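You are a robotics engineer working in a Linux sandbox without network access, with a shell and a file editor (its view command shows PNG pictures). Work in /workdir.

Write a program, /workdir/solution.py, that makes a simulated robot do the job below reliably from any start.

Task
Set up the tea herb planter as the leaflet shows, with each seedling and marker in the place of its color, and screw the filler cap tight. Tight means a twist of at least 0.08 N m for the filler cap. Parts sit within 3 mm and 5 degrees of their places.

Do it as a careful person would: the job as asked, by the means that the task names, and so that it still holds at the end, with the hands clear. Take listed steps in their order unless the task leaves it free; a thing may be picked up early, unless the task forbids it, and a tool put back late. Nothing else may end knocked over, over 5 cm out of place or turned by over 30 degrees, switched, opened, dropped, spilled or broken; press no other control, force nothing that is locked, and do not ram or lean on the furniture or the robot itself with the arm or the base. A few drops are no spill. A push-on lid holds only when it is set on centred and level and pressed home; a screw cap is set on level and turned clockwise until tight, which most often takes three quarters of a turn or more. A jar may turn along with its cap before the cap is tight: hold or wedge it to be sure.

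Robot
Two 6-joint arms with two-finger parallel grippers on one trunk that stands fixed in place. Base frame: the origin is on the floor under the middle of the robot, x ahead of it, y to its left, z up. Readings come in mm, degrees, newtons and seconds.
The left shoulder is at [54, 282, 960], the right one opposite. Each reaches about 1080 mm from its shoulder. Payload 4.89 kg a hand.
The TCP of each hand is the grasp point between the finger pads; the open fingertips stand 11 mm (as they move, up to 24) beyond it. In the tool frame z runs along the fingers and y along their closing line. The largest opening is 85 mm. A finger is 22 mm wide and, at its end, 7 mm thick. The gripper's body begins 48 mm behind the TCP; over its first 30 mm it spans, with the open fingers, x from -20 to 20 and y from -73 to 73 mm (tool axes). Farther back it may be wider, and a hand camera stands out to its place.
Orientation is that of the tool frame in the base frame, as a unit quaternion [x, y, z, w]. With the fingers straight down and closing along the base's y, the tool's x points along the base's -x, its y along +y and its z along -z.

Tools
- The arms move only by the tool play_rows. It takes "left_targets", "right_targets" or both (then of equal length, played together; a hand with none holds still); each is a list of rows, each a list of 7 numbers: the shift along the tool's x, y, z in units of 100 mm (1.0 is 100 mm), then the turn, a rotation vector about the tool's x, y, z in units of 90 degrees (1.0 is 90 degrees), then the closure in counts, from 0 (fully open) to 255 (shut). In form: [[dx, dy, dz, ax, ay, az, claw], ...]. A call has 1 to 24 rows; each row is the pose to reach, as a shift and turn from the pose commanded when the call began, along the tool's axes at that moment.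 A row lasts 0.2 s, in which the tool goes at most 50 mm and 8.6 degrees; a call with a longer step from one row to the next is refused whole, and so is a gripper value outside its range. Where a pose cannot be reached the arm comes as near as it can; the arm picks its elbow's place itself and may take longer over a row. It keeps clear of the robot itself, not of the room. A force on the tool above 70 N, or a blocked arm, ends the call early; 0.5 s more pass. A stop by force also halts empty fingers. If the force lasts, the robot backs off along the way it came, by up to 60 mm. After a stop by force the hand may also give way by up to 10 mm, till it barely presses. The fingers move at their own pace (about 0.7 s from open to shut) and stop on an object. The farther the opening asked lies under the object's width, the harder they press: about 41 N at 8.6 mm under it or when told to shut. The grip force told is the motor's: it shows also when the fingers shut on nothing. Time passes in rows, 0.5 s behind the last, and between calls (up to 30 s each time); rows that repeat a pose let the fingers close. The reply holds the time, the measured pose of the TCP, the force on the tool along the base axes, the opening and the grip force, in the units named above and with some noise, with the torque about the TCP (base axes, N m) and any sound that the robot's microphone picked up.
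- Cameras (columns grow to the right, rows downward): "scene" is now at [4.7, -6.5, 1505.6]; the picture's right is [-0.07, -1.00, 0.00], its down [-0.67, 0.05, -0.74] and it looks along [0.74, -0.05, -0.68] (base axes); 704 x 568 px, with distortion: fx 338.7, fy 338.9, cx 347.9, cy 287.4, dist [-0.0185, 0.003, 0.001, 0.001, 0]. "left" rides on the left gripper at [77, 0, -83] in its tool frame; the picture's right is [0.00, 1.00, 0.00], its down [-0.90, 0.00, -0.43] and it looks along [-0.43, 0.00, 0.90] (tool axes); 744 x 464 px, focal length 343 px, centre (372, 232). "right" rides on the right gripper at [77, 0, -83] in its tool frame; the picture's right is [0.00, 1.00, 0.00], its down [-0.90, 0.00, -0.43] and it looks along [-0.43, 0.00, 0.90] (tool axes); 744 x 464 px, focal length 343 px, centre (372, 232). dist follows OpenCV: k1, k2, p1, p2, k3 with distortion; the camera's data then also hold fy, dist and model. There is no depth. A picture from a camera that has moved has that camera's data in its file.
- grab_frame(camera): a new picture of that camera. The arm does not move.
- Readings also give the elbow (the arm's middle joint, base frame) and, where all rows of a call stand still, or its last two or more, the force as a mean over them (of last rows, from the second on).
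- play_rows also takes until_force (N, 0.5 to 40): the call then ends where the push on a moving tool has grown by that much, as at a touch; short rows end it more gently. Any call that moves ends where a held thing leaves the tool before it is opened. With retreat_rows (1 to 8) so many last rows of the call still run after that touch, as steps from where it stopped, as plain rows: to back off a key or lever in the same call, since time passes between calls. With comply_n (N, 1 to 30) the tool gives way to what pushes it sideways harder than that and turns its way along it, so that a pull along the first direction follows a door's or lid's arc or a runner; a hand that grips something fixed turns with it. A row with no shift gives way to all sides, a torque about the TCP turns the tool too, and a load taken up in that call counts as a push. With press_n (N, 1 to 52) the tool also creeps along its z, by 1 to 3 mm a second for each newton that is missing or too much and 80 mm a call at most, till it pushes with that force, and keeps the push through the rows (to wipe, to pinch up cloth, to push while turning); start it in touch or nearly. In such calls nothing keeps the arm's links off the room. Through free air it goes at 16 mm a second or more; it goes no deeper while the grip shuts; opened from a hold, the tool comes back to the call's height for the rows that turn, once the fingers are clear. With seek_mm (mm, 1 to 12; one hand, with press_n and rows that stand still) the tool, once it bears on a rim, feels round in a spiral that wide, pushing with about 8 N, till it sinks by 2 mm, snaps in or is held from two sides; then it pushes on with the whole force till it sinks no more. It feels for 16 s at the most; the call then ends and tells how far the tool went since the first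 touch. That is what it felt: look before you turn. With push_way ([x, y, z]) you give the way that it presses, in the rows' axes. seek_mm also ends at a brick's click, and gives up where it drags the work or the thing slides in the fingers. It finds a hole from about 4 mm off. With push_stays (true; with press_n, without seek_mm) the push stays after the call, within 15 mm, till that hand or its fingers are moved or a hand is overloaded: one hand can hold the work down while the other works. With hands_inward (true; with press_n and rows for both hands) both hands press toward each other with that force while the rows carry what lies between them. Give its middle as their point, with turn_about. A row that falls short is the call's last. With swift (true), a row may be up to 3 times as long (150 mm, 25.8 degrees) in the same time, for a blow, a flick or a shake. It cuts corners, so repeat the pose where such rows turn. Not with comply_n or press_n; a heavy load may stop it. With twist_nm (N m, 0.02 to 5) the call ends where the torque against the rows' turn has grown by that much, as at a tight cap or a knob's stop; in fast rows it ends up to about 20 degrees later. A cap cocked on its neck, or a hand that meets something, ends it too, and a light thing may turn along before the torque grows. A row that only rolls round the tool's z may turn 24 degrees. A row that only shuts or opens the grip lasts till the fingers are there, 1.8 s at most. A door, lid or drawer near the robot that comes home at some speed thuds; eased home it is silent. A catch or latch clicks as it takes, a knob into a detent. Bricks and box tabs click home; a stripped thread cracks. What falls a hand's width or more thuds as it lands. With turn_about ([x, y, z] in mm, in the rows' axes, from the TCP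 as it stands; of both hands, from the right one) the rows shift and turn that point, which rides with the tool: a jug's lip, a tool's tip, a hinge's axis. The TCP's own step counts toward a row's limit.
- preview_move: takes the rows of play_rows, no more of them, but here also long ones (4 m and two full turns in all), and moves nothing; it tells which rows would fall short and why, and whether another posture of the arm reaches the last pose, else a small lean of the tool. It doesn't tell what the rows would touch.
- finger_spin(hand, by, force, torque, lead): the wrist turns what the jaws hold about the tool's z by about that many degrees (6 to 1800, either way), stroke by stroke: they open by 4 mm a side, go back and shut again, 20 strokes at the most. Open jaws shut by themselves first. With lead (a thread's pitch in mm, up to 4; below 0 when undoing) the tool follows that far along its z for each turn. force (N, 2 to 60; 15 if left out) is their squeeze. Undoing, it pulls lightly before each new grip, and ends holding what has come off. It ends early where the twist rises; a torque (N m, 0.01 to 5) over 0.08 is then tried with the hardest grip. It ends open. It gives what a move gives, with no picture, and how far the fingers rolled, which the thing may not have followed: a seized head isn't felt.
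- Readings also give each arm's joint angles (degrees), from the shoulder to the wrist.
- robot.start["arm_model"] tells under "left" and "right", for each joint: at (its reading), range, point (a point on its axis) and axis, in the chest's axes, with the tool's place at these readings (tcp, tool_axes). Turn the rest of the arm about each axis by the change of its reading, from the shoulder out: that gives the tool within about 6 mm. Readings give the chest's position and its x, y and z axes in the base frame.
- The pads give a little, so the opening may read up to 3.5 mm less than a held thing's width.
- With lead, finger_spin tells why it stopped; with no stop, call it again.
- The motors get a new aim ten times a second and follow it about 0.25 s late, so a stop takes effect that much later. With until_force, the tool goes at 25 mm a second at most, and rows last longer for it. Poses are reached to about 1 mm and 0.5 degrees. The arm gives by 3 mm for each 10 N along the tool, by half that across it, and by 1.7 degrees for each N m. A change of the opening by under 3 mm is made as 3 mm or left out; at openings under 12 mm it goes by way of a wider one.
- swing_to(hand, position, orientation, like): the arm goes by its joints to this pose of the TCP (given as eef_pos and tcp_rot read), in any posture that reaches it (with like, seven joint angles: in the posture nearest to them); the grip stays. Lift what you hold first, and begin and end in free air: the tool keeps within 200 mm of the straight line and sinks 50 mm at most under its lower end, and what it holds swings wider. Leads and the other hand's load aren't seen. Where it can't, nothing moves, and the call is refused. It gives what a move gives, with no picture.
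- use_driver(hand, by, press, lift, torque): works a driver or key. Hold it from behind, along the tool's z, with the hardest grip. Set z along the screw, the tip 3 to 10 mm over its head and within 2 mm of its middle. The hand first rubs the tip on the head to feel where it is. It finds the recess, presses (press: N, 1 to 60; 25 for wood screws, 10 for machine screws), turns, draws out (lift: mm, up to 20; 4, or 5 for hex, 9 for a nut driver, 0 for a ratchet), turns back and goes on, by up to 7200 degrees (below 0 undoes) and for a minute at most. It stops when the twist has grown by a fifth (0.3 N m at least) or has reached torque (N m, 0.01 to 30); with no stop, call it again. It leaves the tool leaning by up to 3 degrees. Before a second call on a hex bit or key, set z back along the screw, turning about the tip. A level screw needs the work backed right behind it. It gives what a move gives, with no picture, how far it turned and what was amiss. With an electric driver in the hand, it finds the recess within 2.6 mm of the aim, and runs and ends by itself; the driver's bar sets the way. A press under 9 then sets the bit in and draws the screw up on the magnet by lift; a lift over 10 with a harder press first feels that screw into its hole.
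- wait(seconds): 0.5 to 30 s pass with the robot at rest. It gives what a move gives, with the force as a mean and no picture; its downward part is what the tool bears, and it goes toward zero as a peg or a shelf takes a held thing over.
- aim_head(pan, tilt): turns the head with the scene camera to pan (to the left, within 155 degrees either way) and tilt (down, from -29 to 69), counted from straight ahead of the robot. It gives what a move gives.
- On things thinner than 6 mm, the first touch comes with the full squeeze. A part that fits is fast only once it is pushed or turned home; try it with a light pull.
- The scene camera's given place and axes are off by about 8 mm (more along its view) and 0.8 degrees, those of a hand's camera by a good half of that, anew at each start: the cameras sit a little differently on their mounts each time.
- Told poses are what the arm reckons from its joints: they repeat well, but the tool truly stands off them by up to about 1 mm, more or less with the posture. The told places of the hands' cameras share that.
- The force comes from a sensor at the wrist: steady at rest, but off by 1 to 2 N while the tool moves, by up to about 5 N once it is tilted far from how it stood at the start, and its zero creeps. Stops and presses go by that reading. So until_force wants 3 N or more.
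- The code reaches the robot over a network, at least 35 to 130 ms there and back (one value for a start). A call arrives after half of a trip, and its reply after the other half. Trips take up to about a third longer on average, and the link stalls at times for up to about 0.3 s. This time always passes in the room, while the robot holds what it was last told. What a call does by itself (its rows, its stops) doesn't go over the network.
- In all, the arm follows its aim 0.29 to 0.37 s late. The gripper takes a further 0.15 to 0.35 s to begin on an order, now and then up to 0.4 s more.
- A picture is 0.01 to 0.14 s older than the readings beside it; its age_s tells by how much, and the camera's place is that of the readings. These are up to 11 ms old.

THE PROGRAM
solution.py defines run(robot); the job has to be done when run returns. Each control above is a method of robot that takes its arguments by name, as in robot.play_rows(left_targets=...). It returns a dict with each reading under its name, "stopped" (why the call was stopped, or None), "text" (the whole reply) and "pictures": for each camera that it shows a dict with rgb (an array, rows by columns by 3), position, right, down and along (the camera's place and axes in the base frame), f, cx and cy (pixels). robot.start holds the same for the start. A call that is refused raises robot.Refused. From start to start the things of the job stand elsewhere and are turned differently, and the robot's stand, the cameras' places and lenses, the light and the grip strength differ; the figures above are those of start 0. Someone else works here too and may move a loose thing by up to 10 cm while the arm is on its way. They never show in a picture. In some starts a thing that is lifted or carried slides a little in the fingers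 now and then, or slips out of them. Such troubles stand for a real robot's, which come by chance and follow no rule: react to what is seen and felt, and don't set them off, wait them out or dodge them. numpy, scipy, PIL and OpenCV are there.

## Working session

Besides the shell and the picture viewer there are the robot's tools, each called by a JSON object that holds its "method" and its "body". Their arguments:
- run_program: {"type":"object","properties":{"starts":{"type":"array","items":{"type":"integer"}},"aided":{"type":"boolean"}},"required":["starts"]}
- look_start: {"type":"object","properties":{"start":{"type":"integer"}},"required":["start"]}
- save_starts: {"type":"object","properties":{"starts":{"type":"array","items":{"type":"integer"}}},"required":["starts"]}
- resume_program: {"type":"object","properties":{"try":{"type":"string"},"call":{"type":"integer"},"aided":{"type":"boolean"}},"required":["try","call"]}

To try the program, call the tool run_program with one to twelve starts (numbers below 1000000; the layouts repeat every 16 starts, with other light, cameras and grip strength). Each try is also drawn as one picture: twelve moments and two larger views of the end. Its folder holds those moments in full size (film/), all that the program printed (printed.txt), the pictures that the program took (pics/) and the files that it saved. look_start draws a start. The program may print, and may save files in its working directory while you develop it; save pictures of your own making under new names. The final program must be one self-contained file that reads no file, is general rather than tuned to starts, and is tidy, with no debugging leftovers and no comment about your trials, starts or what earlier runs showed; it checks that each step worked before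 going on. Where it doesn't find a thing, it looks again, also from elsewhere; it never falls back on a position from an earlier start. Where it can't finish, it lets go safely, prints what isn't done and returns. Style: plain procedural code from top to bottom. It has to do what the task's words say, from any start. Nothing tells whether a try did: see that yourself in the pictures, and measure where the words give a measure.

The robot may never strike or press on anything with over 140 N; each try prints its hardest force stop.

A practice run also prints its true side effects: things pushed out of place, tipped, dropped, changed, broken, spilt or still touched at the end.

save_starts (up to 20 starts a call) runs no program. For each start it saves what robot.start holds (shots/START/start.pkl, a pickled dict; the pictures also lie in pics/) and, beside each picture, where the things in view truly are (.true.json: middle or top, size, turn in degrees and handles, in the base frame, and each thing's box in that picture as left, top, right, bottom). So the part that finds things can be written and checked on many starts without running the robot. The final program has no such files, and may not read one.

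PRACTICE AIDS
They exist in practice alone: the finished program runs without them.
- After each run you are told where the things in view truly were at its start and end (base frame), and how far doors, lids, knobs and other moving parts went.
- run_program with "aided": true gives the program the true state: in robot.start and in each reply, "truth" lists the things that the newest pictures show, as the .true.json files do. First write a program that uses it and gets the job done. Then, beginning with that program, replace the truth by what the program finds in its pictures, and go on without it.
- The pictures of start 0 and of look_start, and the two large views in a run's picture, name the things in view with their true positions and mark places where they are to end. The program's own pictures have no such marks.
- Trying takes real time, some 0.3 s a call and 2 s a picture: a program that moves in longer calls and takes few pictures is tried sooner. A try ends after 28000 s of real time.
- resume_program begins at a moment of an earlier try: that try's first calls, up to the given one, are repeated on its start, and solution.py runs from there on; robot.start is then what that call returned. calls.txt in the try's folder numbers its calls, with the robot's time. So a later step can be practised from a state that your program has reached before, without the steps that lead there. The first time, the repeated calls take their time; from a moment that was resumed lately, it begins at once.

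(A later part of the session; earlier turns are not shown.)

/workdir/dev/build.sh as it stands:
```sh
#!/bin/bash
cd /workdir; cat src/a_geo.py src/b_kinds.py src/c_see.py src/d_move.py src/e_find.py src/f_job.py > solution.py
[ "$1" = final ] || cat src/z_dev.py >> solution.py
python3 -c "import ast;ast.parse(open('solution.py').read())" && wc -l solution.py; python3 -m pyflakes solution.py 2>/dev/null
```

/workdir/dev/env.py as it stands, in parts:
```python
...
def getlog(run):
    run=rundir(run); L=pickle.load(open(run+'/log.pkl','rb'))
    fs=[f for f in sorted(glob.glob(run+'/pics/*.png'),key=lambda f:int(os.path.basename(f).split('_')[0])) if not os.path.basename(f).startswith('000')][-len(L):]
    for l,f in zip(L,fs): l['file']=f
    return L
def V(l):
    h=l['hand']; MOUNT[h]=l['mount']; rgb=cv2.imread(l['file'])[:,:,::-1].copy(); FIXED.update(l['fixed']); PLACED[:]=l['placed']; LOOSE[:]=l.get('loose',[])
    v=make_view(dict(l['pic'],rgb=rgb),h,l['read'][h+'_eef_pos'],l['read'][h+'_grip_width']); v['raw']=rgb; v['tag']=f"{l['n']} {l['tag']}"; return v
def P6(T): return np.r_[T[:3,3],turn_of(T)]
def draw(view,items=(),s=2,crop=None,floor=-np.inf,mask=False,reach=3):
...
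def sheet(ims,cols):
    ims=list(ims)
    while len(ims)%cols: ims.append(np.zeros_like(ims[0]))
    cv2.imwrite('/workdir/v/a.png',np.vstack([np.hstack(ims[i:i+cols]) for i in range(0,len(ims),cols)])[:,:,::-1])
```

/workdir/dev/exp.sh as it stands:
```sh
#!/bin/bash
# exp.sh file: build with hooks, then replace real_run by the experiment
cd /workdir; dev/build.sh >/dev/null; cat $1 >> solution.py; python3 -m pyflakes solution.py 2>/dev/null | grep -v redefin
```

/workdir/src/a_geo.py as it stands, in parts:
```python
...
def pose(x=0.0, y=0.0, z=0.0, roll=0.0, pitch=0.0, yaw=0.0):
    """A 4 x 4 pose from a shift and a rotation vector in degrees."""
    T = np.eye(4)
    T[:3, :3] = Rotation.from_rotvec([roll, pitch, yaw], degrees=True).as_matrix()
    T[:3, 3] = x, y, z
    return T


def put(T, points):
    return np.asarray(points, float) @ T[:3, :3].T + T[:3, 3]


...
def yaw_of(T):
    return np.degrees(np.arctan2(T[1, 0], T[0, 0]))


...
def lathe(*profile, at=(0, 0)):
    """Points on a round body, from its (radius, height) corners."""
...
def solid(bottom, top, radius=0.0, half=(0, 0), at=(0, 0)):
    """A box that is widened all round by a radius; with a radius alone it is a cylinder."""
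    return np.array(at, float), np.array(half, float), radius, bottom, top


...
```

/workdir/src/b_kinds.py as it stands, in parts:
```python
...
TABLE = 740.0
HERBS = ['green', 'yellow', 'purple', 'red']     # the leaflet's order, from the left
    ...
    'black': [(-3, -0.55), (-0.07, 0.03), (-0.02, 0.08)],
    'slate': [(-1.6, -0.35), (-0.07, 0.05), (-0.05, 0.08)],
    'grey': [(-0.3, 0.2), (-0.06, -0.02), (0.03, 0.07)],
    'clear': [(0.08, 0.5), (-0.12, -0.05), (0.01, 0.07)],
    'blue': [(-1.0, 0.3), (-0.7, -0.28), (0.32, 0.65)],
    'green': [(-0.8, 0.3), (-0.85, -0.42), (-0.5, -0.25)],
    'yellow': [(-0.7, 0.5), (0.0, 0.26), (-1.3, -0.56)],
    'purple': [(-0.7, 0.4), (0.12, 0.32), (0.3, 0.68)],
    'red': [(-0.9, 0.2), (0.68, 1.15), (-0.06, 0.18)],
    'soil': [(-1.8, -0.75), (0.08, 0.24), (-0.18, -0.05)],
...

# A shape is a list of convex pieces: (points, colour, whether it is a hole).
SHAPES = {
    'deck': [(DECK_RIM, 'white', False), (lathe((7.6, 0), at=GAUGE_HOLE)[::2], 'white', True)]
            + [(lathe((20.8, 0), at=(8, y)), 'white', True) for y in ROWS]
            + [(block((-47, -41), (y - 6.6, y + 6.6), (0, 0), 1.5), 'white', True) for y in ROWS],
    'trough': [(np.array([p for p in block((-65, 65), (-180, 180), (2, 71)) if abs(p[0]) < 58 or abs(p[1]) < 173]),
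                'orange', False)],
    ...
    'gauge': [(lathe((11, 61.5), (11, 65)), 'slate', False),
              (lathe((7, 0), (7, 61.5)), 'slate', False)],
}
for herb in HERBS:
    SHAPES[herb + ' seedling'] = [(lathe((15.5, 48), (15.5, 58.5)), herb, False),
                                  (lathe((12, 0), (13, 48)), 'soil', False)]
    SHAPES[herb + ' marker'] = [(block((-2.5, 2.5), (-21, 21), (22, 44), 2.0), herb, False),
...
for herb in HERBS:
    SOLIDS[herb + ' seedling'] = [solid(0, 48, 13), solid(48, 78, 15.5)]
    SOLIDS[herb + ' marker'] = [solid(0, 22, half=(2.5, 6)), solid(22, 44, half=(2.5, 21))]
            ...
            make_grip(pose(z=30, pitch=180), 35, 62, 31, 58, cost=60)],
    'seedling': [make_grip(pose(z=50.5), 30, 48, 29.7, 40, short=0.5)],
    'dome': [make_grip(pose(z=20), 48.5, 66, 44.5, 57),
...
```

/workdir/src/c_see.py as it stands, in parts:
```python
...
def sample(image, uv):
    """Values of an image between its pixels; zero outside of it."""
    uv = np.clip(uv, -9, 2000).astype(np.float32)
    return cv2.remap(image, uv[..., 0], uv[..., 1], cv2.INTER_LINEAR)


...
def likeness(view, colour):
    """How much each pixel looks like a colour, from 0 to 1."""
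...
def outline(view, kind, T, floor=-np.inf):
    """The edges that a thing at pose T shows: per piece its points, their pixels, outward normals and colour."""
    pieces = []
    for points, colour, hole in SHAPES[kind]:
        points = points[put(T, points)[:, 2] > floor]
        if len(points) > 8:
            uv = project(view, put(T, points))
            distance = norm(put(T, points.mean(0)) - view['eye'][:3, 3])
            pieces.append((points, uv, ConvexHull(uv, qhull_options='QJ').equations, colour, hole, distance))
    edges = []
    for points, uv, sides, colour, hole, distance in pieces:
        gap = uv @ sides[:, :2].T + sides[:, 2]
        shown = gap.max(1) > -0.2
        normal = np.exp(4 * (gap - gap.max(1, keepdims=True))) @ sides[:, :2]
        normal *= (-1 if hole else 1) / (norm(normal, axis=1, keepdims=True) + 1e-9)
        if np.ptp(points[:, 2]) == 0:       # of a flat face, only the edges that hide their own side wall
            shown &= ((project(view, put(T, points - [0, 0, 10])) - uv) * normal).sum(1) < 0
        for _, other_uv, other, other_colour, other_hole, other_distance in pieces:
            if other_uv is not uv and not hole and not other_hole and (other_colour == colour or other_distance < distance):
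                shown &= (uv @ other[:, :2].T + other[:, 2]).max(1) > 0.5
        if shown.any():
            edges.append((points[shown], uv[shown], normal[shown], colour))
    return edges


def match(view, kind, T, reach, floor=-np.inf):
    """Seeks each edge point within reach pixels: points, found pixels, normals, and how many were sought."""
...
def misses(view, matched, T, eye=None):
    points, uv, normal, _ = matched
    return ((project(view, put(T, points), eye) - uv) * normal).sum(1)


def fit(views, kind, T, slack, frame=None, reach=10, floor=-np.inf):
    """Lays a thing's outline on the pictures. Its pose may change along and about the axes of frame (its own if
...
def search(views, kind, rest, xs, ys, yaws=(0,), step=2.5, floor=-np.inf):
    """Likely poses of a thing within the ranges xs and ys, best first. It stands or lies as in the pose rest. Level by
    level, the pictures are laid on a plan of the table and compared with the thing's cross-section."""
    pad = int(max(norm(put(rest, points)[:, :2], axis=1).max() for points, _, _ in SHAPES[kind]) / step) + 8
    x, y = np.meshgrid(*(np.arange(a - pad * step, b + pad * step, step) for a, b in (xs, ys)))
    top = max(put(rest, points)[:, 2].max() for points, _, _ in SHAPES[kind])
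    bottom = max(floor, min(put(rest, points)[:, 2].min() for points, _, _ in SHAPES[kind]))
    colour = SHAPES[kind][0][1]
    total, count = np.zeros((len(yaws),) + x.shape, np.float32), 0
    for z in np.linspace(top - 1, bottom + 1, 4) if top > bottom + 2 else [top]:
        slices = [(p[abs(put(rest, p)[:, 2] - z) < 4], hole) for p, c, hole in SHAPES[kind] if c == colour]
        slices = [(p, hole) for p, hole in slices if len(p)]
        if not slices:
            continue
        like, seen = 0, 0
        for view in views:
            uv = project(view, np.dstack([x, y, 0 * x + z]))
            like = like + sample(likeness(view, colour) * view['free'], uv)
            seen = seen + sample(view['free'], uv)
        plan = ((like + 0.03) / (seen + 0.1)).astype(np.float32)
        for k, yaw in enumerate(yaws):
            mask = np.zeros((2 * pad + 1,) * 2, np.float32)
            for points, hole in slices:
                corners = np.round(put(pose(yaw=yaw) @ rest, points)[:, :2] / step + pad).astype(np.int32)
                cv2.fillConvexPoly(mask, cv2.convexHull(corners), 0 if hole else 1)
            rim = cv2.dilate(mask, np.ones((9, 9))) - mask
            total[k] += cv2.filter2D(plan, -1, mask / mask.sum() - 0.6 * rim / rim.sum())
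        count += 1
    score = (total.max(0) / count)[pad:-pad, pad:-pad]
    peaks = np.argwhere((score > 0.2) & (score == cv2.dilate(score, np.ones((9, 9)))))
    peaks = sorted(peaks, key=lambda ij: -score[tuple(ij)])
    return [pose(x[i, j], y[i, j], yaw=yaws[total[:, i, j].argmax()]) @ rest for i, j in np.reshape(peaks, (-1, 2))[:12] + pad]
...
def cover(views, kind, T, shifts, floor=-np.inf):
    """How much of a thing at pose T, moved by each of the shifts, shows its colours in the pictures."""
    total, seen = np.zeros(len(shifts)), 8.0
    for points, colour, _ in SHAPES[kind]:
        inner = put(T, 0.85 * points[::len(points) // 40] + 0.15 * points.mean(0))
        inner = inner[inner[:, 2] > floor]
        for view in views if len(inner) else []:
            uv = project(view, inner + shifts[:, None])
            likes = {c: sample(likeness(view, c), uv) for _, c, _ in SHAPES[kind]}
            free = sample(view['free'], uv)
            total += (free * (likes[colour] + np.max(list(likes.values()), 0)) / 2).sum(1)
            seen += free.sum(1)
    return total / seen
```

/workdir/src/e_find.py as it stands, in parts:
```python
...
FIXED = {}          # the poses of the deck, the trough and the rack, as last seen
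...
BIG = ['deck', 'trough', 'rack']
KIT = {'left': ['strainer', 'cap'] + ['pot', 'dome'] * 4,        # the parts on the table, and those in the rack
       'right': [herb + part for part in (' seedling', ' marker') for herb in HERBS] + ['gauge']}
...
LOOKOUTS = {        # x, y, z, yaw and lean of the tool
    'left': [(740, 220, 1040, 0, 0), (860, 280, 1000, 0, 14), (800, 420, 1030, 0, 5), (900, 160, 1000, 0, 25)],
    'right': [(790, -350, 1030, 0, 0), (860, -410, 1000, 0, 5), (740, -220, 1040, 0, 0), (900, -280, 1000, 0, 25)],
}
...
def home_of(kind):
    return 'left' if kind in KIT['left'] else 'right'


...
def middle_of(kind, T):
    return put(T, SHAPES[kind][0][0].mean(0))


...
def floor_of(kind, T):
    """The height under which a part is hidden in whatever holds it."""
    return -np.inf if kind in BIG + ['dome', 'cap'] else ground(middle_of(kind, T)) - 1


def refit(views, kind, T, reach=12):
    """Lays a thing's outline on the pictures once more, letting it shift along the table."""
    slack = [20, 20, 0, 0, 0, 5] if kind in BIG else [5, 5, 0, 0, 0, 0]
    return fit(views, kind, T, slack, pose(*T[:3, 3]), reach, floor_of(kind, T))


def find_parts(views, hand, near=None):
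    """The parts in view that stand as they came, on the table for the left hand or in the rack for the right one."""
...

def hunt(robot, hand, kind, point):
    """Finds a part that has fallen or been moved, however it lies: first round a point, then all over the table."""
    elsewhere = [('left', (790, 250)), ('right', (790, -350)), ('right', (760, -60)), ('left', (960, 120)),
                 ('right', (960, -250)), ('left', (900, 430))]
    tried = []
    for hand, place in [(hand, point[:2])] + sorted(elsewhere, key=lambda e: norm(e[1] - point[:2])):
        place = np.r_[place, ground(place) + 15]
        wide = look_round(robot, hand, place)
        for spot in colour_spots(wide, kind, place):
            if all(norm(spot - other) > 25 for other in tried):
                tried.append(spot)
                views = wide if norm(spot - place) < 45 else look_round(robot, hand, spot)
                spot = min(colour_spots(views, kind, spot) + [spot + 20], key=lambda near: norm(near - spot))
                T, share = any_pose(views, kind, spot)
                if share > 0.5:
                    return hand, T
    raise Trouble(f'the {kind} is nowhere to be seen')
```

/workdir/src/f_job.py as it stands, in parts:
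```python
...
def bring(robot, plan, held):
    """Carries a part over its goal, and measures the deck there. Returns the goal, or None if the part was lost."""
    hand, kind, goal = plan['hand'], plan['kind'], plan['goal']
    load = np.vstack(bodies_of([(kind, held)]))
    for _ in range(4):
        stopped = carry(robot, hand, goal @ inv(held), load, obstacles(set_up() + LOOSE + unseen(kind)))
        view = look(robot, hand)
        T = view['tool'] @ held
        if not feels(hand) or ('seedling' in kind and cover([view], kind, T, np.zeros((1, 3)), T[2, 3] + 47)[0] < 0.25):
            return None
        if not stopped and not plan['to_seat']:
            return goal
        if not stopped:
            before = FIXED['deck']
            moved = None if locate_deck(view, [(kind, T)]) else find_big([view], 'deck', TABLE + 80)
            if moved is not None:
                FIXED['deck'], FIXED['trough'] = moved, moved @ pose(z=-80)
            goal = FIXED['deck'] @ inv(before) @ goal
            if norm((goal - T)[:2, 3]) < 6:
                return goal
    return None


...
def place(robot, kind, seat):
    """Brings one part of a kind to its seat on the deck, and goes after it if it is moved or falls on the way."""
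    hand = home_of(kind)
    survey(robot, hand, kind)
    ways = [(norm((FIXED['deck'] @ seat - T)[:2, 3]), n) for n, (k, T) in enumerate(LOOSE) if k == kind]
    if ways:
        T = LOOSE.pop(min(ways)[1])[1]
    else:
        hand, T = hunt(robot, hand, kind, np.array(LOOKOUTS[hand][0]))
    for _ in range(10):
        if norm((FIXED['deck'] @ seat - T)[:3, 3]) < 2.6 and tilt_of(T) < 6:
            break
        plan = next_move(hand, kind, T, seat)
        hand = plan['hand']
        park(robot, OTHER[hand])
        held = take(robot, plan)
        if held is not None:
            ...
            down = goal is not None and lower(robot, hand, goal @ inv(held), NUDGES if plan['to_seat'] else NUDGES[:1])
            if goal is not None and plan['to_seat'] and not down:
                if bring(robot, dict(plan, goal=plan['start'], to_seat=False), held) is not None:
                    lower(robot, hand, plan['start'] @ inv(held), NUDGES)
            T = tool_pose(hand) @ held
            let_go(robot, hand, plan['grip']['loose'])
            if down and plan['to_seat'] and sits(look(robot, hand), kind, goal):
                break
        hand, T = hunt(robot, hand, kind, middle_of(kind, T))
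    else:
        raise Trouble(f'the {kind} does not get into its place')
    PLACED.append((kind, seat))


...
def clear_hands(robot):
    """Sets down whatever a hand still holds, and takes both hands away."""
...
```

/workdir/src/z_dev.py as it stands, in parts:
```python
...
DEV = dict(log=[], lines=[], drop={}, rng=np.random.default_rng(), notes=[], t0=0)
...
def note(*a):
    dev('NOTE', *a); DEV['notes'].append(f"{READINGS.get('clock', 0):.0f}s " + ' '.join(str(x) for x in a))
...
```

```bash
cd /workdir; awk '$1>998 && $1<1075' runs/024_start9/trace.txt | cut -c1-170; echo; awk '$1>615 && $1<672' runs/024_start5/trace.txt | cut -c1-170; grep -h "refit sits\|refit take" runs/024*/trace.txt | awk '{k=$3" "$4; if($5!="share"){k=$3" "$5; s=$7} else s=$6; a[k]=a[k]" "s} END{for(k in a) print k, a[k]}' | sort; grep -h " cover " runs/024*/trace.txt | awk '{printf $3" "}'
```

```text
 998.6 set_fingers right 54 -> 54.0 gf 0.0
1001.7 look 112 right take:red marker w 54.0 gf 0.0
1001.7 refit take red marker share 0.91 moved [-1.   0.8  0. ]
1007.7 play right ['until_force'] z 820.5 of 795.5 F [-0.7, 0.2, 2.4] stopped in row 9 (right hand): the force on the tool changed
1007.7 set_fingers right 54 -> 54.3 gf 0.9
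1009.9 NOTE not taken red marker
1012.6 look 113 right hunt:red marker w 85.1 gf 0.1
1016.9 look 114 right hunt:red marker w 85.1 gf 0.1
1025.1 look 115 right hunt:red marker w 85.1 gf 0.1
1025.1 colour_spots ([ 853.6 -386.3  782.5])
1025.1 colour_spots ([ 853.5 -384.2  782.7])
1025.1 any_pose red marker point [ 853.5 -384.2  782.7] -> [ 852 -383  746    1   27] 0.61
1025.1 NOTE found red marker [ 852 -383  746    1   27]
1025.1 plan_move right red marker at [ 852 -383  746    1   27] w42 [ 5.2 -1.4] -> [ 720 -143  798    0   86] [-0.5 -0. ]
1029.3 set_fingers right 54 -> 54.0 gf 0.1
1035.0 look 116 right take:red marker w 54.0 gf 0.1
1035.0 refit take red marker share 0.90 moved [0.2 0.  0. ]
1035.0 NOTE not taken red marker
1038.1 look 117 right hunt:red marker w 85.1 gf 0.0
1042.3 look 118 right hunt:red marker w 85.1 gf 0.1
1050.6 look 119 right hunt:red marker w 85.1 gf 0.1
1050.6 colour_spots ([ 852.9 -382.   782.3])
1050.6 colour_spots ([ 852.9 -381.8  782.2])
1050.6 any_pose red marker point [ 852.9 -381.8  782.2] -> [ 852 -383  745    1   15] 0.66
1050.6 NOTE found red marker [ 852 -383  745    1   15]
1050.6 plan_move right red marker at [ 852 -383  745    1   15] w5 [-85.5   0.2] -> [ 720 -143  798    0   86] [-90.5   0. ]
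1055.3 set_fingers right 24 -> 24.3 gf 0.1
1064.2 look 120 right take:red marker w 24.3 gf 0.0
1064.2 refit take red marker share 0.92 moved [ 0.7 -0.2  0. ]
1071.1 play right ['until_force'] z 802.5 of 802.6 F [-0.4, 0.7, 0.9] 
1073.1 set_fingers right 0 -> 4.9 gf 41.1
1073.1 take red marker [ -0.7   0.1  57.  127.1 127.    0. ]

 618.7 look 75 right hunt:yellow seedling w 84.7 gf 0.1
 618.7 colour_spots ([ 841.2 -315.9  788.3] [ 847.2 -352.8  768.8] [ 838.7 -267.1  842. ])
 618.7 any_pose yellow seedling point [ 848.8 -156.   898.4] -> [ 843 -324  752   86   97] 0.03
 624.3 look 76 right hunt:yellow seedling w 84.7 gf 0.1
 628.5 look 77 right hunt:yellow seedling w 84.7 gf 0.1
 636.8 look 78 right hunt:yellow seedling w 84.7 gf 0.0
 636.8 colour_spots ([ 835.7 -295.4  796.7] [ 820.7 -193.8  880.7] [ 816.2 -263.   839.8])
 641.1 look 79 right hunt:yellow seedling w 84.7 gf 0.1
 645.4 look 80 right hunt:yellow seedling w 84.7 gf 0.0
 653.5 look 81 right hunt:yellow seedling w 84.7 gf 0.1
 653.5 colour_spots ([ 840.4 -315.2  784.4] [ 814.4 -284.5  744.7] [ 883.6 -304.3  744.8])
 653.5 any_pose yellow seedling point [ 840.4 -315.2  784.4] -> [ 841 -312  747    1 -130] 0.59
 653.5 NOTE found yellow seedling [ 841 -312  747    1 -130]
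 653.5 plan_move right yellow seedling at [ 841 -312  747    1 -130] w30 [ 4.9 11. ] -> [772   5 784   0 148] [ 1.9 10. ]
 656.8 set_fingers right 48 -> 48.1 gf 0.1
 662.2 look 82 right take:yellow seedling w 48.1 gf 0.0
 662.2 refit take yellow seedling share 0.66 moved [0.1 0.1 0. ]
 669.1 play right ['until_force'] z 823.4 of 822.8 F [-0.7, -1.6, 0.2] 
 670.6 set_fingers right 29.7 -> 29.9 gf 0.3
 670.6 take yellow seedling [  10.3   -0.    75.7    0.3 -170.    -0.1]
sits cap  0.53 0.53 0.53 0.54
sits dome  0.43 0.39 0.37 0.41 0.64 0.57 0.56 0.85 0.46 0.46 0.58 0.29 0.65 0.53 0.68 0.65
sits gauge  0.75 0.75 0.80 0.75
sits marker  0.94 1.00 0.97 0.69 1.00 1.00 0.98 0.70 0.95 0.98 0.95 0.76 0.97 1.00 0.91 0.69
sits pot  0.89 1.00 1.00 1.00 1.00 1.00 1.00 1.00 1.00 1.00 1.00 1.00 1.00 0.95 1.00 1.00
sits seedling  0.91 0.94 0.94 0.79 0.92 0.94 0.94 0.79 0.82 0.92 0.94 0.83 0.92 0.90 0.94 0.81
sits strainer  1.00 0.95 0.89 0.95
take cap  0.95 0.95 0.98 0.98
take deck  0.96 1.00 0.98 0.98
take dome  0.87 0.82 0.95 0.88 0.88 0.88 0.91 1.00 0.82 0.76 0.88 0.85 0.81 1.00 0.82 1.00
take gauge  0.63 0.59 0.57 0.53
take marker  0.96 0.94 0.96 0.94 0.94 0.99 1.00 0.92 0.97 1.00 1.00 0.72 0.94 0.96 0.99 0.91 0.90 0.92
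take pot  0.87 0.95 0.95 0.95 0.85 0.97 0.97 0.97 0.89 0.93 0.96 0.93 0.79 0.79 1.00 0.98
take seedling  0.85 0.83 0.85 0.77 0.74 0.85 0.77 0.66 0.75 0.74 0.66 0.79 0.73 0.72 0.69 0.76 0.63
take strainer  0.79 0.82 0.86 0.89
take trough  0.93 0.97 0.99 0.99
0.60 0.67 0.58 0.56 0.50 0.63 0.60 0.52 0.46 0.00 0.53 0.56 0.49 0.46 0.63 0.57 0.46 
```

```bash
cd /workdir; grep "survey " runs/024_start9/trace.txt | grep -v look | tail -6; grep "plan_move.*\(gauge\|red marker\)" runs/024_start9/trace.txt; cat > dev/t14.py <<'E'
exec(open('/workdir/dev/env.py').read())
L=getlog('024_start9'); ims=[]
for l in L:
    if l['n'] in (110,111,112) or 'take:gauge' in l['tag']:
        v=V(l); g=find_parts([v],'right'); print(l['n'],[(k,P6(T)[:3]) for k,T in g], [(t['name'],t['centre']) for t in l['truth'] if 'gauge' in t['name']])
        T=pose(z=TABLE+5)@pose(*FIXED['rack'][:2,3],yaw=yaw_of(FIXED['rack']))@pose(28,-60)
        T,s=refit([v],'gauge',T,8); print(P6(T),s)
        ims.append(draw(v,[('gauge',T)],3,140,floor=762))
for l in L:
    if l['tag']=='place:cap' or l['tag']=='place:dome' and len(ims)<8:
        v=V(l); k=l['tag'].split(':')[1]; T,s=refit([v],k,l['goal'],6); ims.append(draw(v,[(k,T)],3,140))
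sheet(ims[:8],4)
E
python3 dev/t14.py
```

```text
 806.0 survey domd1088,282
 855.2 survey grem798,-389 yelm909,-378 purm742,-394 redm855,-383
 904.2 survey yelm909,-377 purm742,-395 redm854,-383 gaug859,-436
 953.8 survey purm742,-394 redm854,-383
 996.3 survey redm855,-384
1104.6 survey gaug859,-436
 996.3 plan_move right red marker at [ 855 -384  745    0    0] w42 [5.5 0. ] -> [ 720 -143  798    0   86] [-0.5 -0. ]
1025.1 plan_move right red marker at [ 852 -383  746    1   27] w42 [ 5.2 -1.4] -> [ 720 -143  798    0   86] [-0.5 -0. ]
1050.6 plan_move right red marker at [ 852 -383  745    1   15] w5 [-85.5   0.2] -> [ 720 -143  798    0   86] [-90.5   0. ]
1104.6 plan_move right gauge at [ 859 -436  745    0    0] w14 [5.5 0. ] -> [ 726 -211  758    0  -55] [-0.4 -0. ]
110 [('red marker', array([ 854.5, -383.4,  745. ]))] []
[ 859.6 -436.2  745.     0.     0.     5.5] 0.4418604651162791
111 [('red marker', array([ 854.4, -383.2,  745. ]))] []
[ 867.3 -438.6  745.     0.     0.     5.5] 0.47297297297297297
112 [('red marker', array([ 853.5, -382.8,  745. ]))] []
[ 859.9 -435.6  745.     0.     0.     5.5] 0.5
125 [] []
[ 859.3 -436.6  745.     0.     0.     5.5] 0.4875
```

View /workdir/v/a.png

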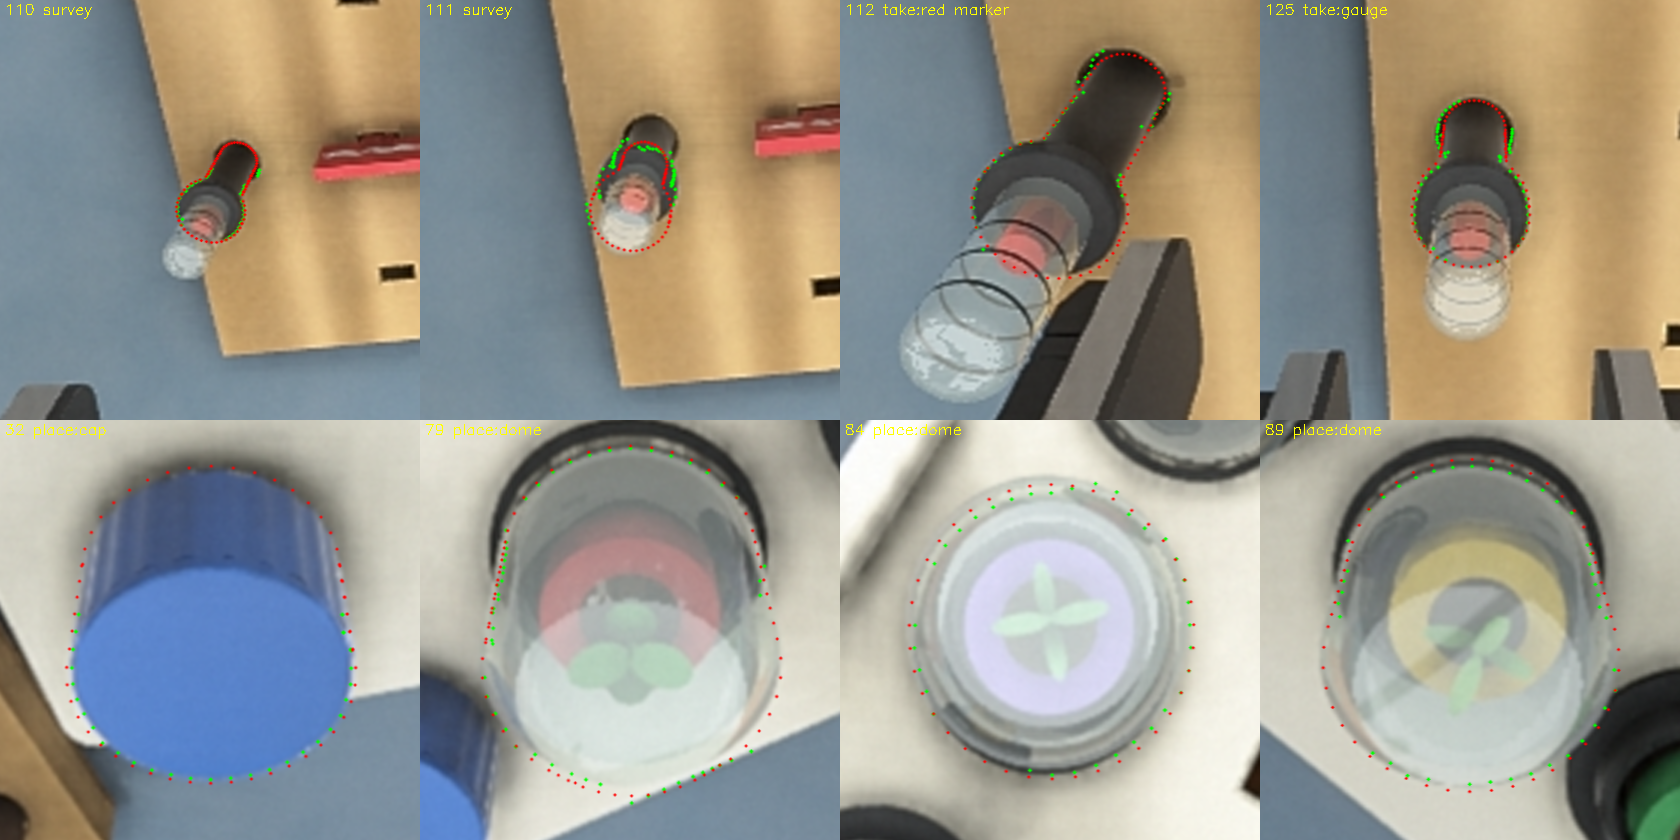

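```bash
cd /workdir; cat > dev/t15.py <<'E'
exec(open('/workdir/dev/env.py').read())
import collections
D=collections.defaultdict(list); O=collections.defaultdict(list)
for run in sorted(glob.glob('runs/024*')):
  for l in getlog(run):
    if l['plan'] is None or not l['tag'].startswith(('take','place')): continue
    k=l['plan']['kind']
    if k in BIG: continue
    v=V(l); T=l['plan']['start'] if l['tag'].startswith('take') else l['goal']
    T,s=refit([v],k,T,8)
    for pts,uv,n,c in outline(v,k,T,floor_of(k,T)):
        q=(uv-3*n)[None]; ok=sample(v['free'],q)[0]>.99
        D[(k.split()[-1],c,l['tag'][:4])].append(np.c_[np.array([sample(t.astype(np.float32),q)[0] for t in v['tones']]).T,sample(likeness(v,c),q)[0]][ok])
np.set_printoptions(precision=2)
for k in sorted(D):
    d=np.vstack(D[k]); p=np.percentile(d,[5,25,75,95],axis=0)
    print(k,len(d),p[:,0],p[:,1],p[:,2],f'{(d[:,3]>0.4).mean():.2f}')
E
python3 dev/t15.py
```

```text
('cap', 'blue', 'plac') 245 [-0.4  -0.06  0.05  0.12] [-0.36 -0.3  -0.07 -0.05] [0.13 0.17 0.39 0.44] 0.36
('cap', 'blue', 'take') 238 [-0.99 -0.62 -0.08 -0.01] [-0.48 -0.43 -0.35 -0.31] [0.4  0.43 0.47 0.49] 0.97
('dome', 'clear', 'plac') 988 [-0.2   0.02  0.33  0.53] [-0.04 -0.02 -0.    0.02] [-0.06 -0.04 -0.02  0.01] 0.05
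('dome', 'clear', 'take') 985 [-0.16 -0.05  0.15  0.3 ] [-0.13 -0.11 -0.06 -0.01] [0.03 0.05 0.07 0.1 ] 0.63
('gauge', 'slate', 'plac') 176 [-0.77 -0.68 -0.04  0.16] [-0.03 -0.03 -0.01  0.05] [-0.04 -0.    0.02  0.03] 0.71
('gauge', 'slate', 'take') 306 [-1.06 -0.77 -0.53 -0.07] [-0.01  0.02  0.09  0.14] [-0.13 -0.08  0.    0.03] 0.54
('marker', 'green', 'plac') 256 [-0.64 -0.47 -0.02  0.  ] [-0.67 -0.63 -0.45 -0.35] [-0.42 -0.39 -0.35 -0.31] 0.90
('marker', 'green', 'take') 272 [-0.97 -0.6  -0.07 -0.  ] [-0.65 -0.62 -0.44 -0.33] [-0.48 -0.45 -0.39 -0.38] 0.88
('marker', 'purple', 'plac') 256 [-0.38 -0.29  0.19  0.24] [0.13 0.17 0.21 0.22] [0.31 0.39 0.5  0.51] 0.99
('marker', 'purple', 'take') 272 [-0.84 -0.42  0.11  0.14] [0.21 0.22 0.26 0.27] [0.34 0.44 0.49 0.52] 0.93
('marker', 'red', 'plac') 309 [-0.46 -0.31 -0.17 -0.14] [0.34 0.59 0.9  0.92] [-0.04 -0.01  0.09  0.09] 0.70
('marker', 'red', 'take') 466 [-0.83 -0.58 -0.15 -0.09] [0.58 0.77 0.87 0.9 ] [-0.17 -0.07  0.08  0.09] 0.80
('marker', 'yellow', 'plac') 256 [-0.35 -0.28  0.21  0.24] [-0.    0.11  0.18  0.19] [-0.97 -0.87 -0.73 -0.6 ] 0.98
('marker', 'yellow', 'take') 272 [-0.88 -0.47  0.11  0.14] [0.11 0.16 0.23 0.24] [-1.16 -1.05 -0.9  -0.81] 0.94
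('pot', 'black', 'plac') 674 [-0.96 -0.9  -0.78 -0.53] [-0.04 -0.03 -0.01 -0.  ] [-0.    0.02  0.03  0.05] 0.99
('pot', 'black', 'take') 736 [-1.1  -0.9  -0.75 -0.53] [-0.08 -0.05 -0.03 -0.02] [0.02 0.03 0.05 0.08] 0.97
('seedling', 'green', 'plac') 197 [-0.78 -0.6  -0.23 -0.19] [-0.71 -0.69 -0.62 -0.52] [-0.61 -0.46 -0.42 -0.4 ] 0.84
('seedling', 'green', 'take') 200 [-0.7  -0.53 -0.27 -0.2 ] [-0.73 -0.7  -0.64 -0.53] [-0.61 -0.47 -0.42 -0.41] 0.84
('seedling', 'purple', 'plac') 200 [-0.65 -0.4  -0.06 -0.02] [-0.15  0.24  0.25  0.27] [-0.    0.53  0.57  0.59] 0.92
('seedling', 'purple', 'take') 200 [-0.35 -0.26 -0.04  0.  ] [-0.17  0.23  0.26  0.28] [-0.05  0.55  0.58  0.59] 0.92
('seedling', 'red', 'plac') 198 [-0.85 -0.67 -0.36 -0.3 ] [-0.52  0.89  0.96  1.  ] [-0.55  0.05  0.08  0.09] 0.79
('seedling', 'red', 'take') 200 [-0.73 -0.56 -0.38 -0.3 ] [-0.54  0.92  1.    1.03] [-0.55  0.05  0.08  0.09] 0.80
('seedling', 'soil', 'take') 462 [-1.39 -1.2  -0.87 -0.32] [-0.08  0.15  0.19  0.39] [-0.68 -0.14 -0.1   0.08] 0.77
('seedling', 'yellow', 'plac') 197 [-0.58 -0.35 -0.02  0.02] [-0.21  0.16  0.19  0.2 ] [-1.14 -1.08 -1.   -0.66] 0.93
('seedling', 'yellow', 'take') 246 [-0.37 -0.21  0.01  0.1 ] [-0.21  0.14  0.18  0.21] [-1.18 -1.13 -1.04 -0.74] 0.92
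('strainer', 'grey', 'plac') 172 [-0.17 -0.11 -0.06 -0.03] [-0.05 -0.05 -0.04 -0.03] [0.04 0.04 0.05 0.06] 1.00
('strainer', 'grey', 'take') 169 [-0.15 -0.1  -0.07 -0.05] [-0.06 -0.05 -0.04 -0.03] [0.04 0.04 0.05 0.06] 1.00
('strainer', 'slate', 'take') 103 [-1.02 -0.88 -0.54 -0.37] [-0.07 -0.06 -0.04 -0.03] [0.04 0.05 0.07 0.08] 0.99
```

```bash
cd /workdir; python3 - <<'E'
s=open('src/b_kinds.py').read()
s=s.replace("'blue': [(-1.0, 0.3), (-0.7, -0.28), (0.32, 0.65)]","'blue': [(-1.2, 0.3), (-0.7, -0.03), (0.25, 0.65)]")
s=s.replace("'slate': [(-1.6, -0.35), (-0.07, 0.05), (-0.05, 0.08)]","'slate': [(-1.6, -0.35), (-0.07, 0.13), (-0.12, 0.08)]")
s=s.replace("'red': [(-0.9, 0.2), (0.68, 1.15), (-0.06, 0.18)]","'red': [(-0.9, 0.2), (0.6, 1.15), (-0.15, 0.18)]")
s=s.replace("'green': [(-0.8, 0.3), (-0.85, -0.42), (-0.5, -0.25)]","'green': [(-1.0, 0.3), (-0.85, -0.38), (-0.5, -0.25)]")
s=s.replace("'yellow': [(-0.7, 0.5)","'yellow': [(-0.9, 0.5)").replace("'purple': [(-0.7, 0.4)","'purple': [(-0.9, 0.4)")
s=s.replace("""              (lathe((7, 0), (7, 61.5)), 'slate', False)],""","""              (lathe((7, 0), (7, 61.5)), 'slate', False), (lathe((7, 65), (7, 105)), None, False)],""")
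s=s.replace("(points, colour, whether it is a hole).","(points, colour or None for glass, whether it is a hole).")
open('src/b_kinds.py','w').write(s)
s=open('src/c_see.py').read()
s=s.replace("        if shown.any():\n","        if colour and shown.any():\n")
s=s.replace("""    for points, colour, _ in SHAPES[kind]:
        inner =""","""    pieces = [(points, colour) for points, colour, _ in SHAPES[kind] if colour]
    for points, colour in pieces:
        inner =""").replace("for _, c, _ in SHAPES[kind]}","for _, c in pieces}")
s=s.replace("""    top = max(put(rest, points)[:, 2].max() for points, _, _ in SHAPES[kind])
    bottom = max(floor, min(put(rest, points)[:, 2].min() for points, _, _ in SHAPES[kind]))
    colour = SHAPES[kind][0][1]
""","""    colour = SHAPES[kind][0][1]
    pieces = [(put(rest, points), hole) for points, c, hole in SHAPES[kind] if c == colour]
    heights = np.vstack([points for points, _ in pieces])[:, 2]
    top, bottom = heights.max(), max(floor, heights.min())
""").replace("""        slices = [(p[abs(put(rest, p)[:, 2] - z) < 4], hole) for p, c, hole in SHAPES[kind] if c == colour]
        slices = [(p, hole) for p, hole in slices if len(p)]
        if not slices:
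            continue
""","""        slices = [(points[abs(points[:, 2] - z) < 4], hole) for points, hole in pieces if min(abs(points[:, 2] - z)) < 4]
""").replace("put(pose(yaw=yaw) @ rest, points)","put(pose(yaw=yaw), points)")
open('src/c_see.py','w').write(s)
E
cat > dev/t16.py <<'E'
exec(open('/workdir/dev/env.py').read())
NAMES=dict(green='mint',yellow='chamomile',purple='lavender',red='hibiscus')
ims=[]
for run in sorted(glob.glob('runs/024*')):
  for l in getlog(run):
    if l['tag'].startswith(('take','place')) and 'seedling' in l['tag']:
        k=l['plan']['kind']; v=V(l); T0=l['plan']['start'] if l['tag'].startswith('take') else l['goal']
        t=[t for t in l['truth'] if t['name']==NAMES[k.split()[0]]+' seedling'][0]
        T=pose(*t['centre'][:2],T0[2,3]); U,s=refit([v],k,T,6)
        if run.endswith('1'): print(l['tag'],t['centre'],t['foot_top_z'],t['size'],(U-T)[:3,3],f'{s:.2f}')
        if run.endswith('1'): ims.append(draw(v,[(k,T)],3,130,floor=floor_of(k,T)))
sheet(ims[:8],4)
E
python3 dev/t16.py
```

```text
take:green seedling [902.0, -354.0, 784.0] [745.0, 823.0] [31.0, 31.0, 78.0] [1.8 0.3 0. ] 0.86
place:green seedling [771.0, 79.0, 823.0] [784.0, 862.0] [31.0, 31.0, 78.0] [1.7 0.7 0. ] 0.94
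take:yellow seedling [790.0, -342.0, 784.0] [745.0, 823.0] [31.0, 31.0, 78.0] [ 2.6 -0.4  0. ] 0.89
place:yellow seedling [772.0, 11.0, 823.0] [784.0, 862.0] [31.0, 31.0, 78.0] [ 2.2 -0.1  0. ] 0.96
take:purple seedling [957.0, -359.0, 784.0] [745.0, 823.0] [31.0, 31.0, 78.0] [ 2.9 -0.1  0. ] 0.90
place:purple seedling [773.0, -58.0, 823.0] [784.0, 862.0] [31.0, 31.0, 78.0] [2.3 0.3 0. ] 0.94
take:red seedling [846.0, -348.0, 784.0] [745.0, 823.0] [31.0, 31.0, 78.0] [ 2.3 -0.1  0. ] 0.78
place:red seedling [775.0, -127.0, 823.0] [784.0, 862.0] [31.0, 31.0, 78.0] [1.7 0.7 0. ] 0.82
```

View /workdir/v/a.png

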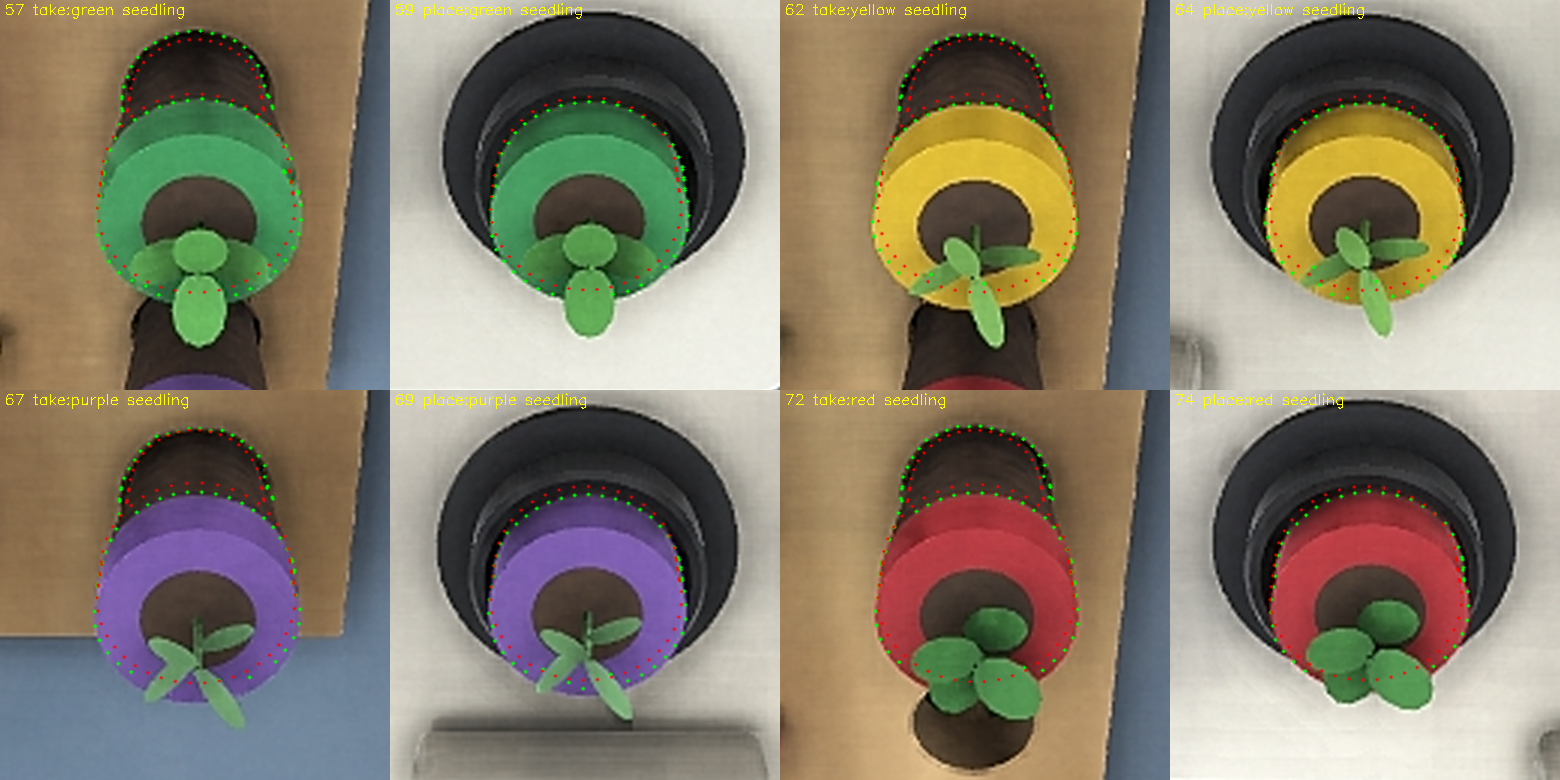

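```bash
cd /workdir; cat > dev/t17.py <<'E'
exec(open('/workdir/dev/env.py').read())
NAMES=dict(green='mint',yellow='chamomile',purple='lavender',red='hibiscus')
data=[]
for run in sorted(glob.glob('runs/024*')):
  for l in getlog(run):
    if l['tag'].startswith(('take','place')) and 'seedling' in l['tag']:
        k=l['plan']['kind']; v=V(l); T0=l['plan']['start'] if l['tag'].startswith('take') else l['goal']
        t=[t for t in l['truth'] if t['name']==NAMES[k.split()[0]]+' seedling'][0]
        T=pose(*t['centre'][:2],T0[2,3]); data.append((v,k,T,floor_of(k,T)))
np.set_printoptions(precision=2)
for z0,z1,rs in ((48,58.5,13),(50,62,13),(51,62,13),(52,62,13),(52,64,13),(51,63,13),(50,64,13),(51,63,14),(51,63,None)):
    for h in HERBS: SHAPES[h+' seedling']=[(lathe((15.5,z0),(15.5,z1)),h,False)]+([(lathe((rs-1,0),(rs,z0)),'soil',False)] if rs else [])
    R=[]
    for v,k,T,f in data:
        U,s=fit([v],k,T,[5,5,0,0,0,0],reach=8,floor=f); m=match(v,k,U,3,f); R.append([*(U-T)[:2,3],s,np.median(abs(misses(v,m,U)))])
    R=np.array(R); print(z0,z1,rs,R[::2].mean(0),R[1::2].mean(0),R.std(0)[:2])
E
python3 dev/t17.py
```

```text
48 58.5 13 [ 1.8  -0.42  0.85  1.46] [ 1.52 -0.18  0.81  1.41] [0.61 0.57]
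50 62 13 [-0.06 -0.44  0.8   0.65] [-0.29 -0.31  0.83  0.56] [0.65 0.65]
51 62 13 [-0.27 -0.45  0.81  0.75] [-0.49 -0.32  0.84  0.61] [0.64 0.65]
52 62 13 [-0.51 -0.46  0.84  0.91] [-0.73 -0.36  0.85  0.8 ] [0.63 0.66]
52 64 13 [-1.18 -0.46  0.81  0.43] [-1.38 -0.39  0.83  0.39] [0.63 0.7 ]
51 63 13 [-0.63 -0.45  0.81  0.48] [-0.84 -0.34  0.83  0.41] [0.64 0.67]
50 64 13 [-0.79 -0.46  0.73  0.69] [-0.91 -0.36  0.78  0.64] [0.73 0.69]
51 63 14 [-0.45 -0.45  0.9   0.36] [-0.7  -0.33  0.89  0.29] [0.58 0.66]
51 63 None [-0.47 -0.45  0.9   0.28] [-0.72 -0.33  0.89  0.26] [0.6  0.66]
```

```bash
cd /workdir; python3 - <<'E'
s=open('src/b_kinds.py').read()
s=s.replace("lathe((15.5, 48), (15.5, 58.5)), herb","lathe((15.5, 50.5), (15.5, 62.5)), herb").replace("lathe((12, 0), (13, 48)), 'soil'","lathe((12.5, 0), (13.7, 50)), 'soil'")
s=s.replace("[solid(0, 48, 13), solid(48, 78, 15.5)]","[solid(0, 50, 13), solid(50, 78, 15.5)]").replace("pose(z=50.5), 30","pose(z=51), 30")
open('src/b_kinds.py','w').write(s)
s=open('src/e_find.py').read()
s=s.replace('''def hunt(robot, hand, kind, point):
    """Finds a part that has fallen or been moved, however it lies: first round a point, then all over the table."""''','''def hunt(robot, hand, kind, points):
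    """Finds a part that has fallen or been moved, however it lies: first round these points, then all over the table."""''')
s=s.replace("[(hand, point[:2])] + sorted(elsewhere, key=lambda e: norm(e[1] - point[:2])):","[(hand, point[:2]) for point in points] + sorted(elsewhere, key=lambda e: e[0] != hand):")
open('src/e_find.py','w').write(s)
s=open('src/f_job.py').read()
s=s.replace("hunt(robot, hand, kind, np.array(LOOKOUTS[hand][0]))","hunt(robot, hand, kind, [])")
s=s.replace("hunt(robot, hand, kind, middle_of(kind, T))","hunt(robot, hand, kind, [middle_of(kind, T), middle_of(kind, plan['start'])])")
s=s.replace("T[2, 3] + 47)","T[2, 3] + 49)")
open('src/f_job.py','w').write(s)
E
cat > dev/x7.py <<'E'

DEV['drop'] = dict(cap=1, pot=4, seedling=4, dome=4, marker=4, gauge=1)
real_place = place
MISSING = []
def place(robot, kind, seat):
    if kind.split()[-1] in ('seedling', 'dome') and seat[1, 3] in MISSING: return
    try:
        real_place(robot, kind, seat)
    except Trouble as t:
        note('TROUBLE', t)
        if kind == 'cap': DEV['nocap'] = 1
        if kind == 'pot': MISSING.append(seat[1, 3])
        clear_hands(robot)
        KIT[home_of(kind)].remove(kind); DEV['dropped'] = None
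        if kind not in KIT['left'] + KIT['right']: KIT['left'].append('x'); KIT['left'].pop()
real_screw = screw_cap_tight
def screw_cap_tight(robot):
    if not DEV.get('nocap'): real_screw(robot)
E
dev/exp.sh dev/x7.py
```

```text
(no output)
```

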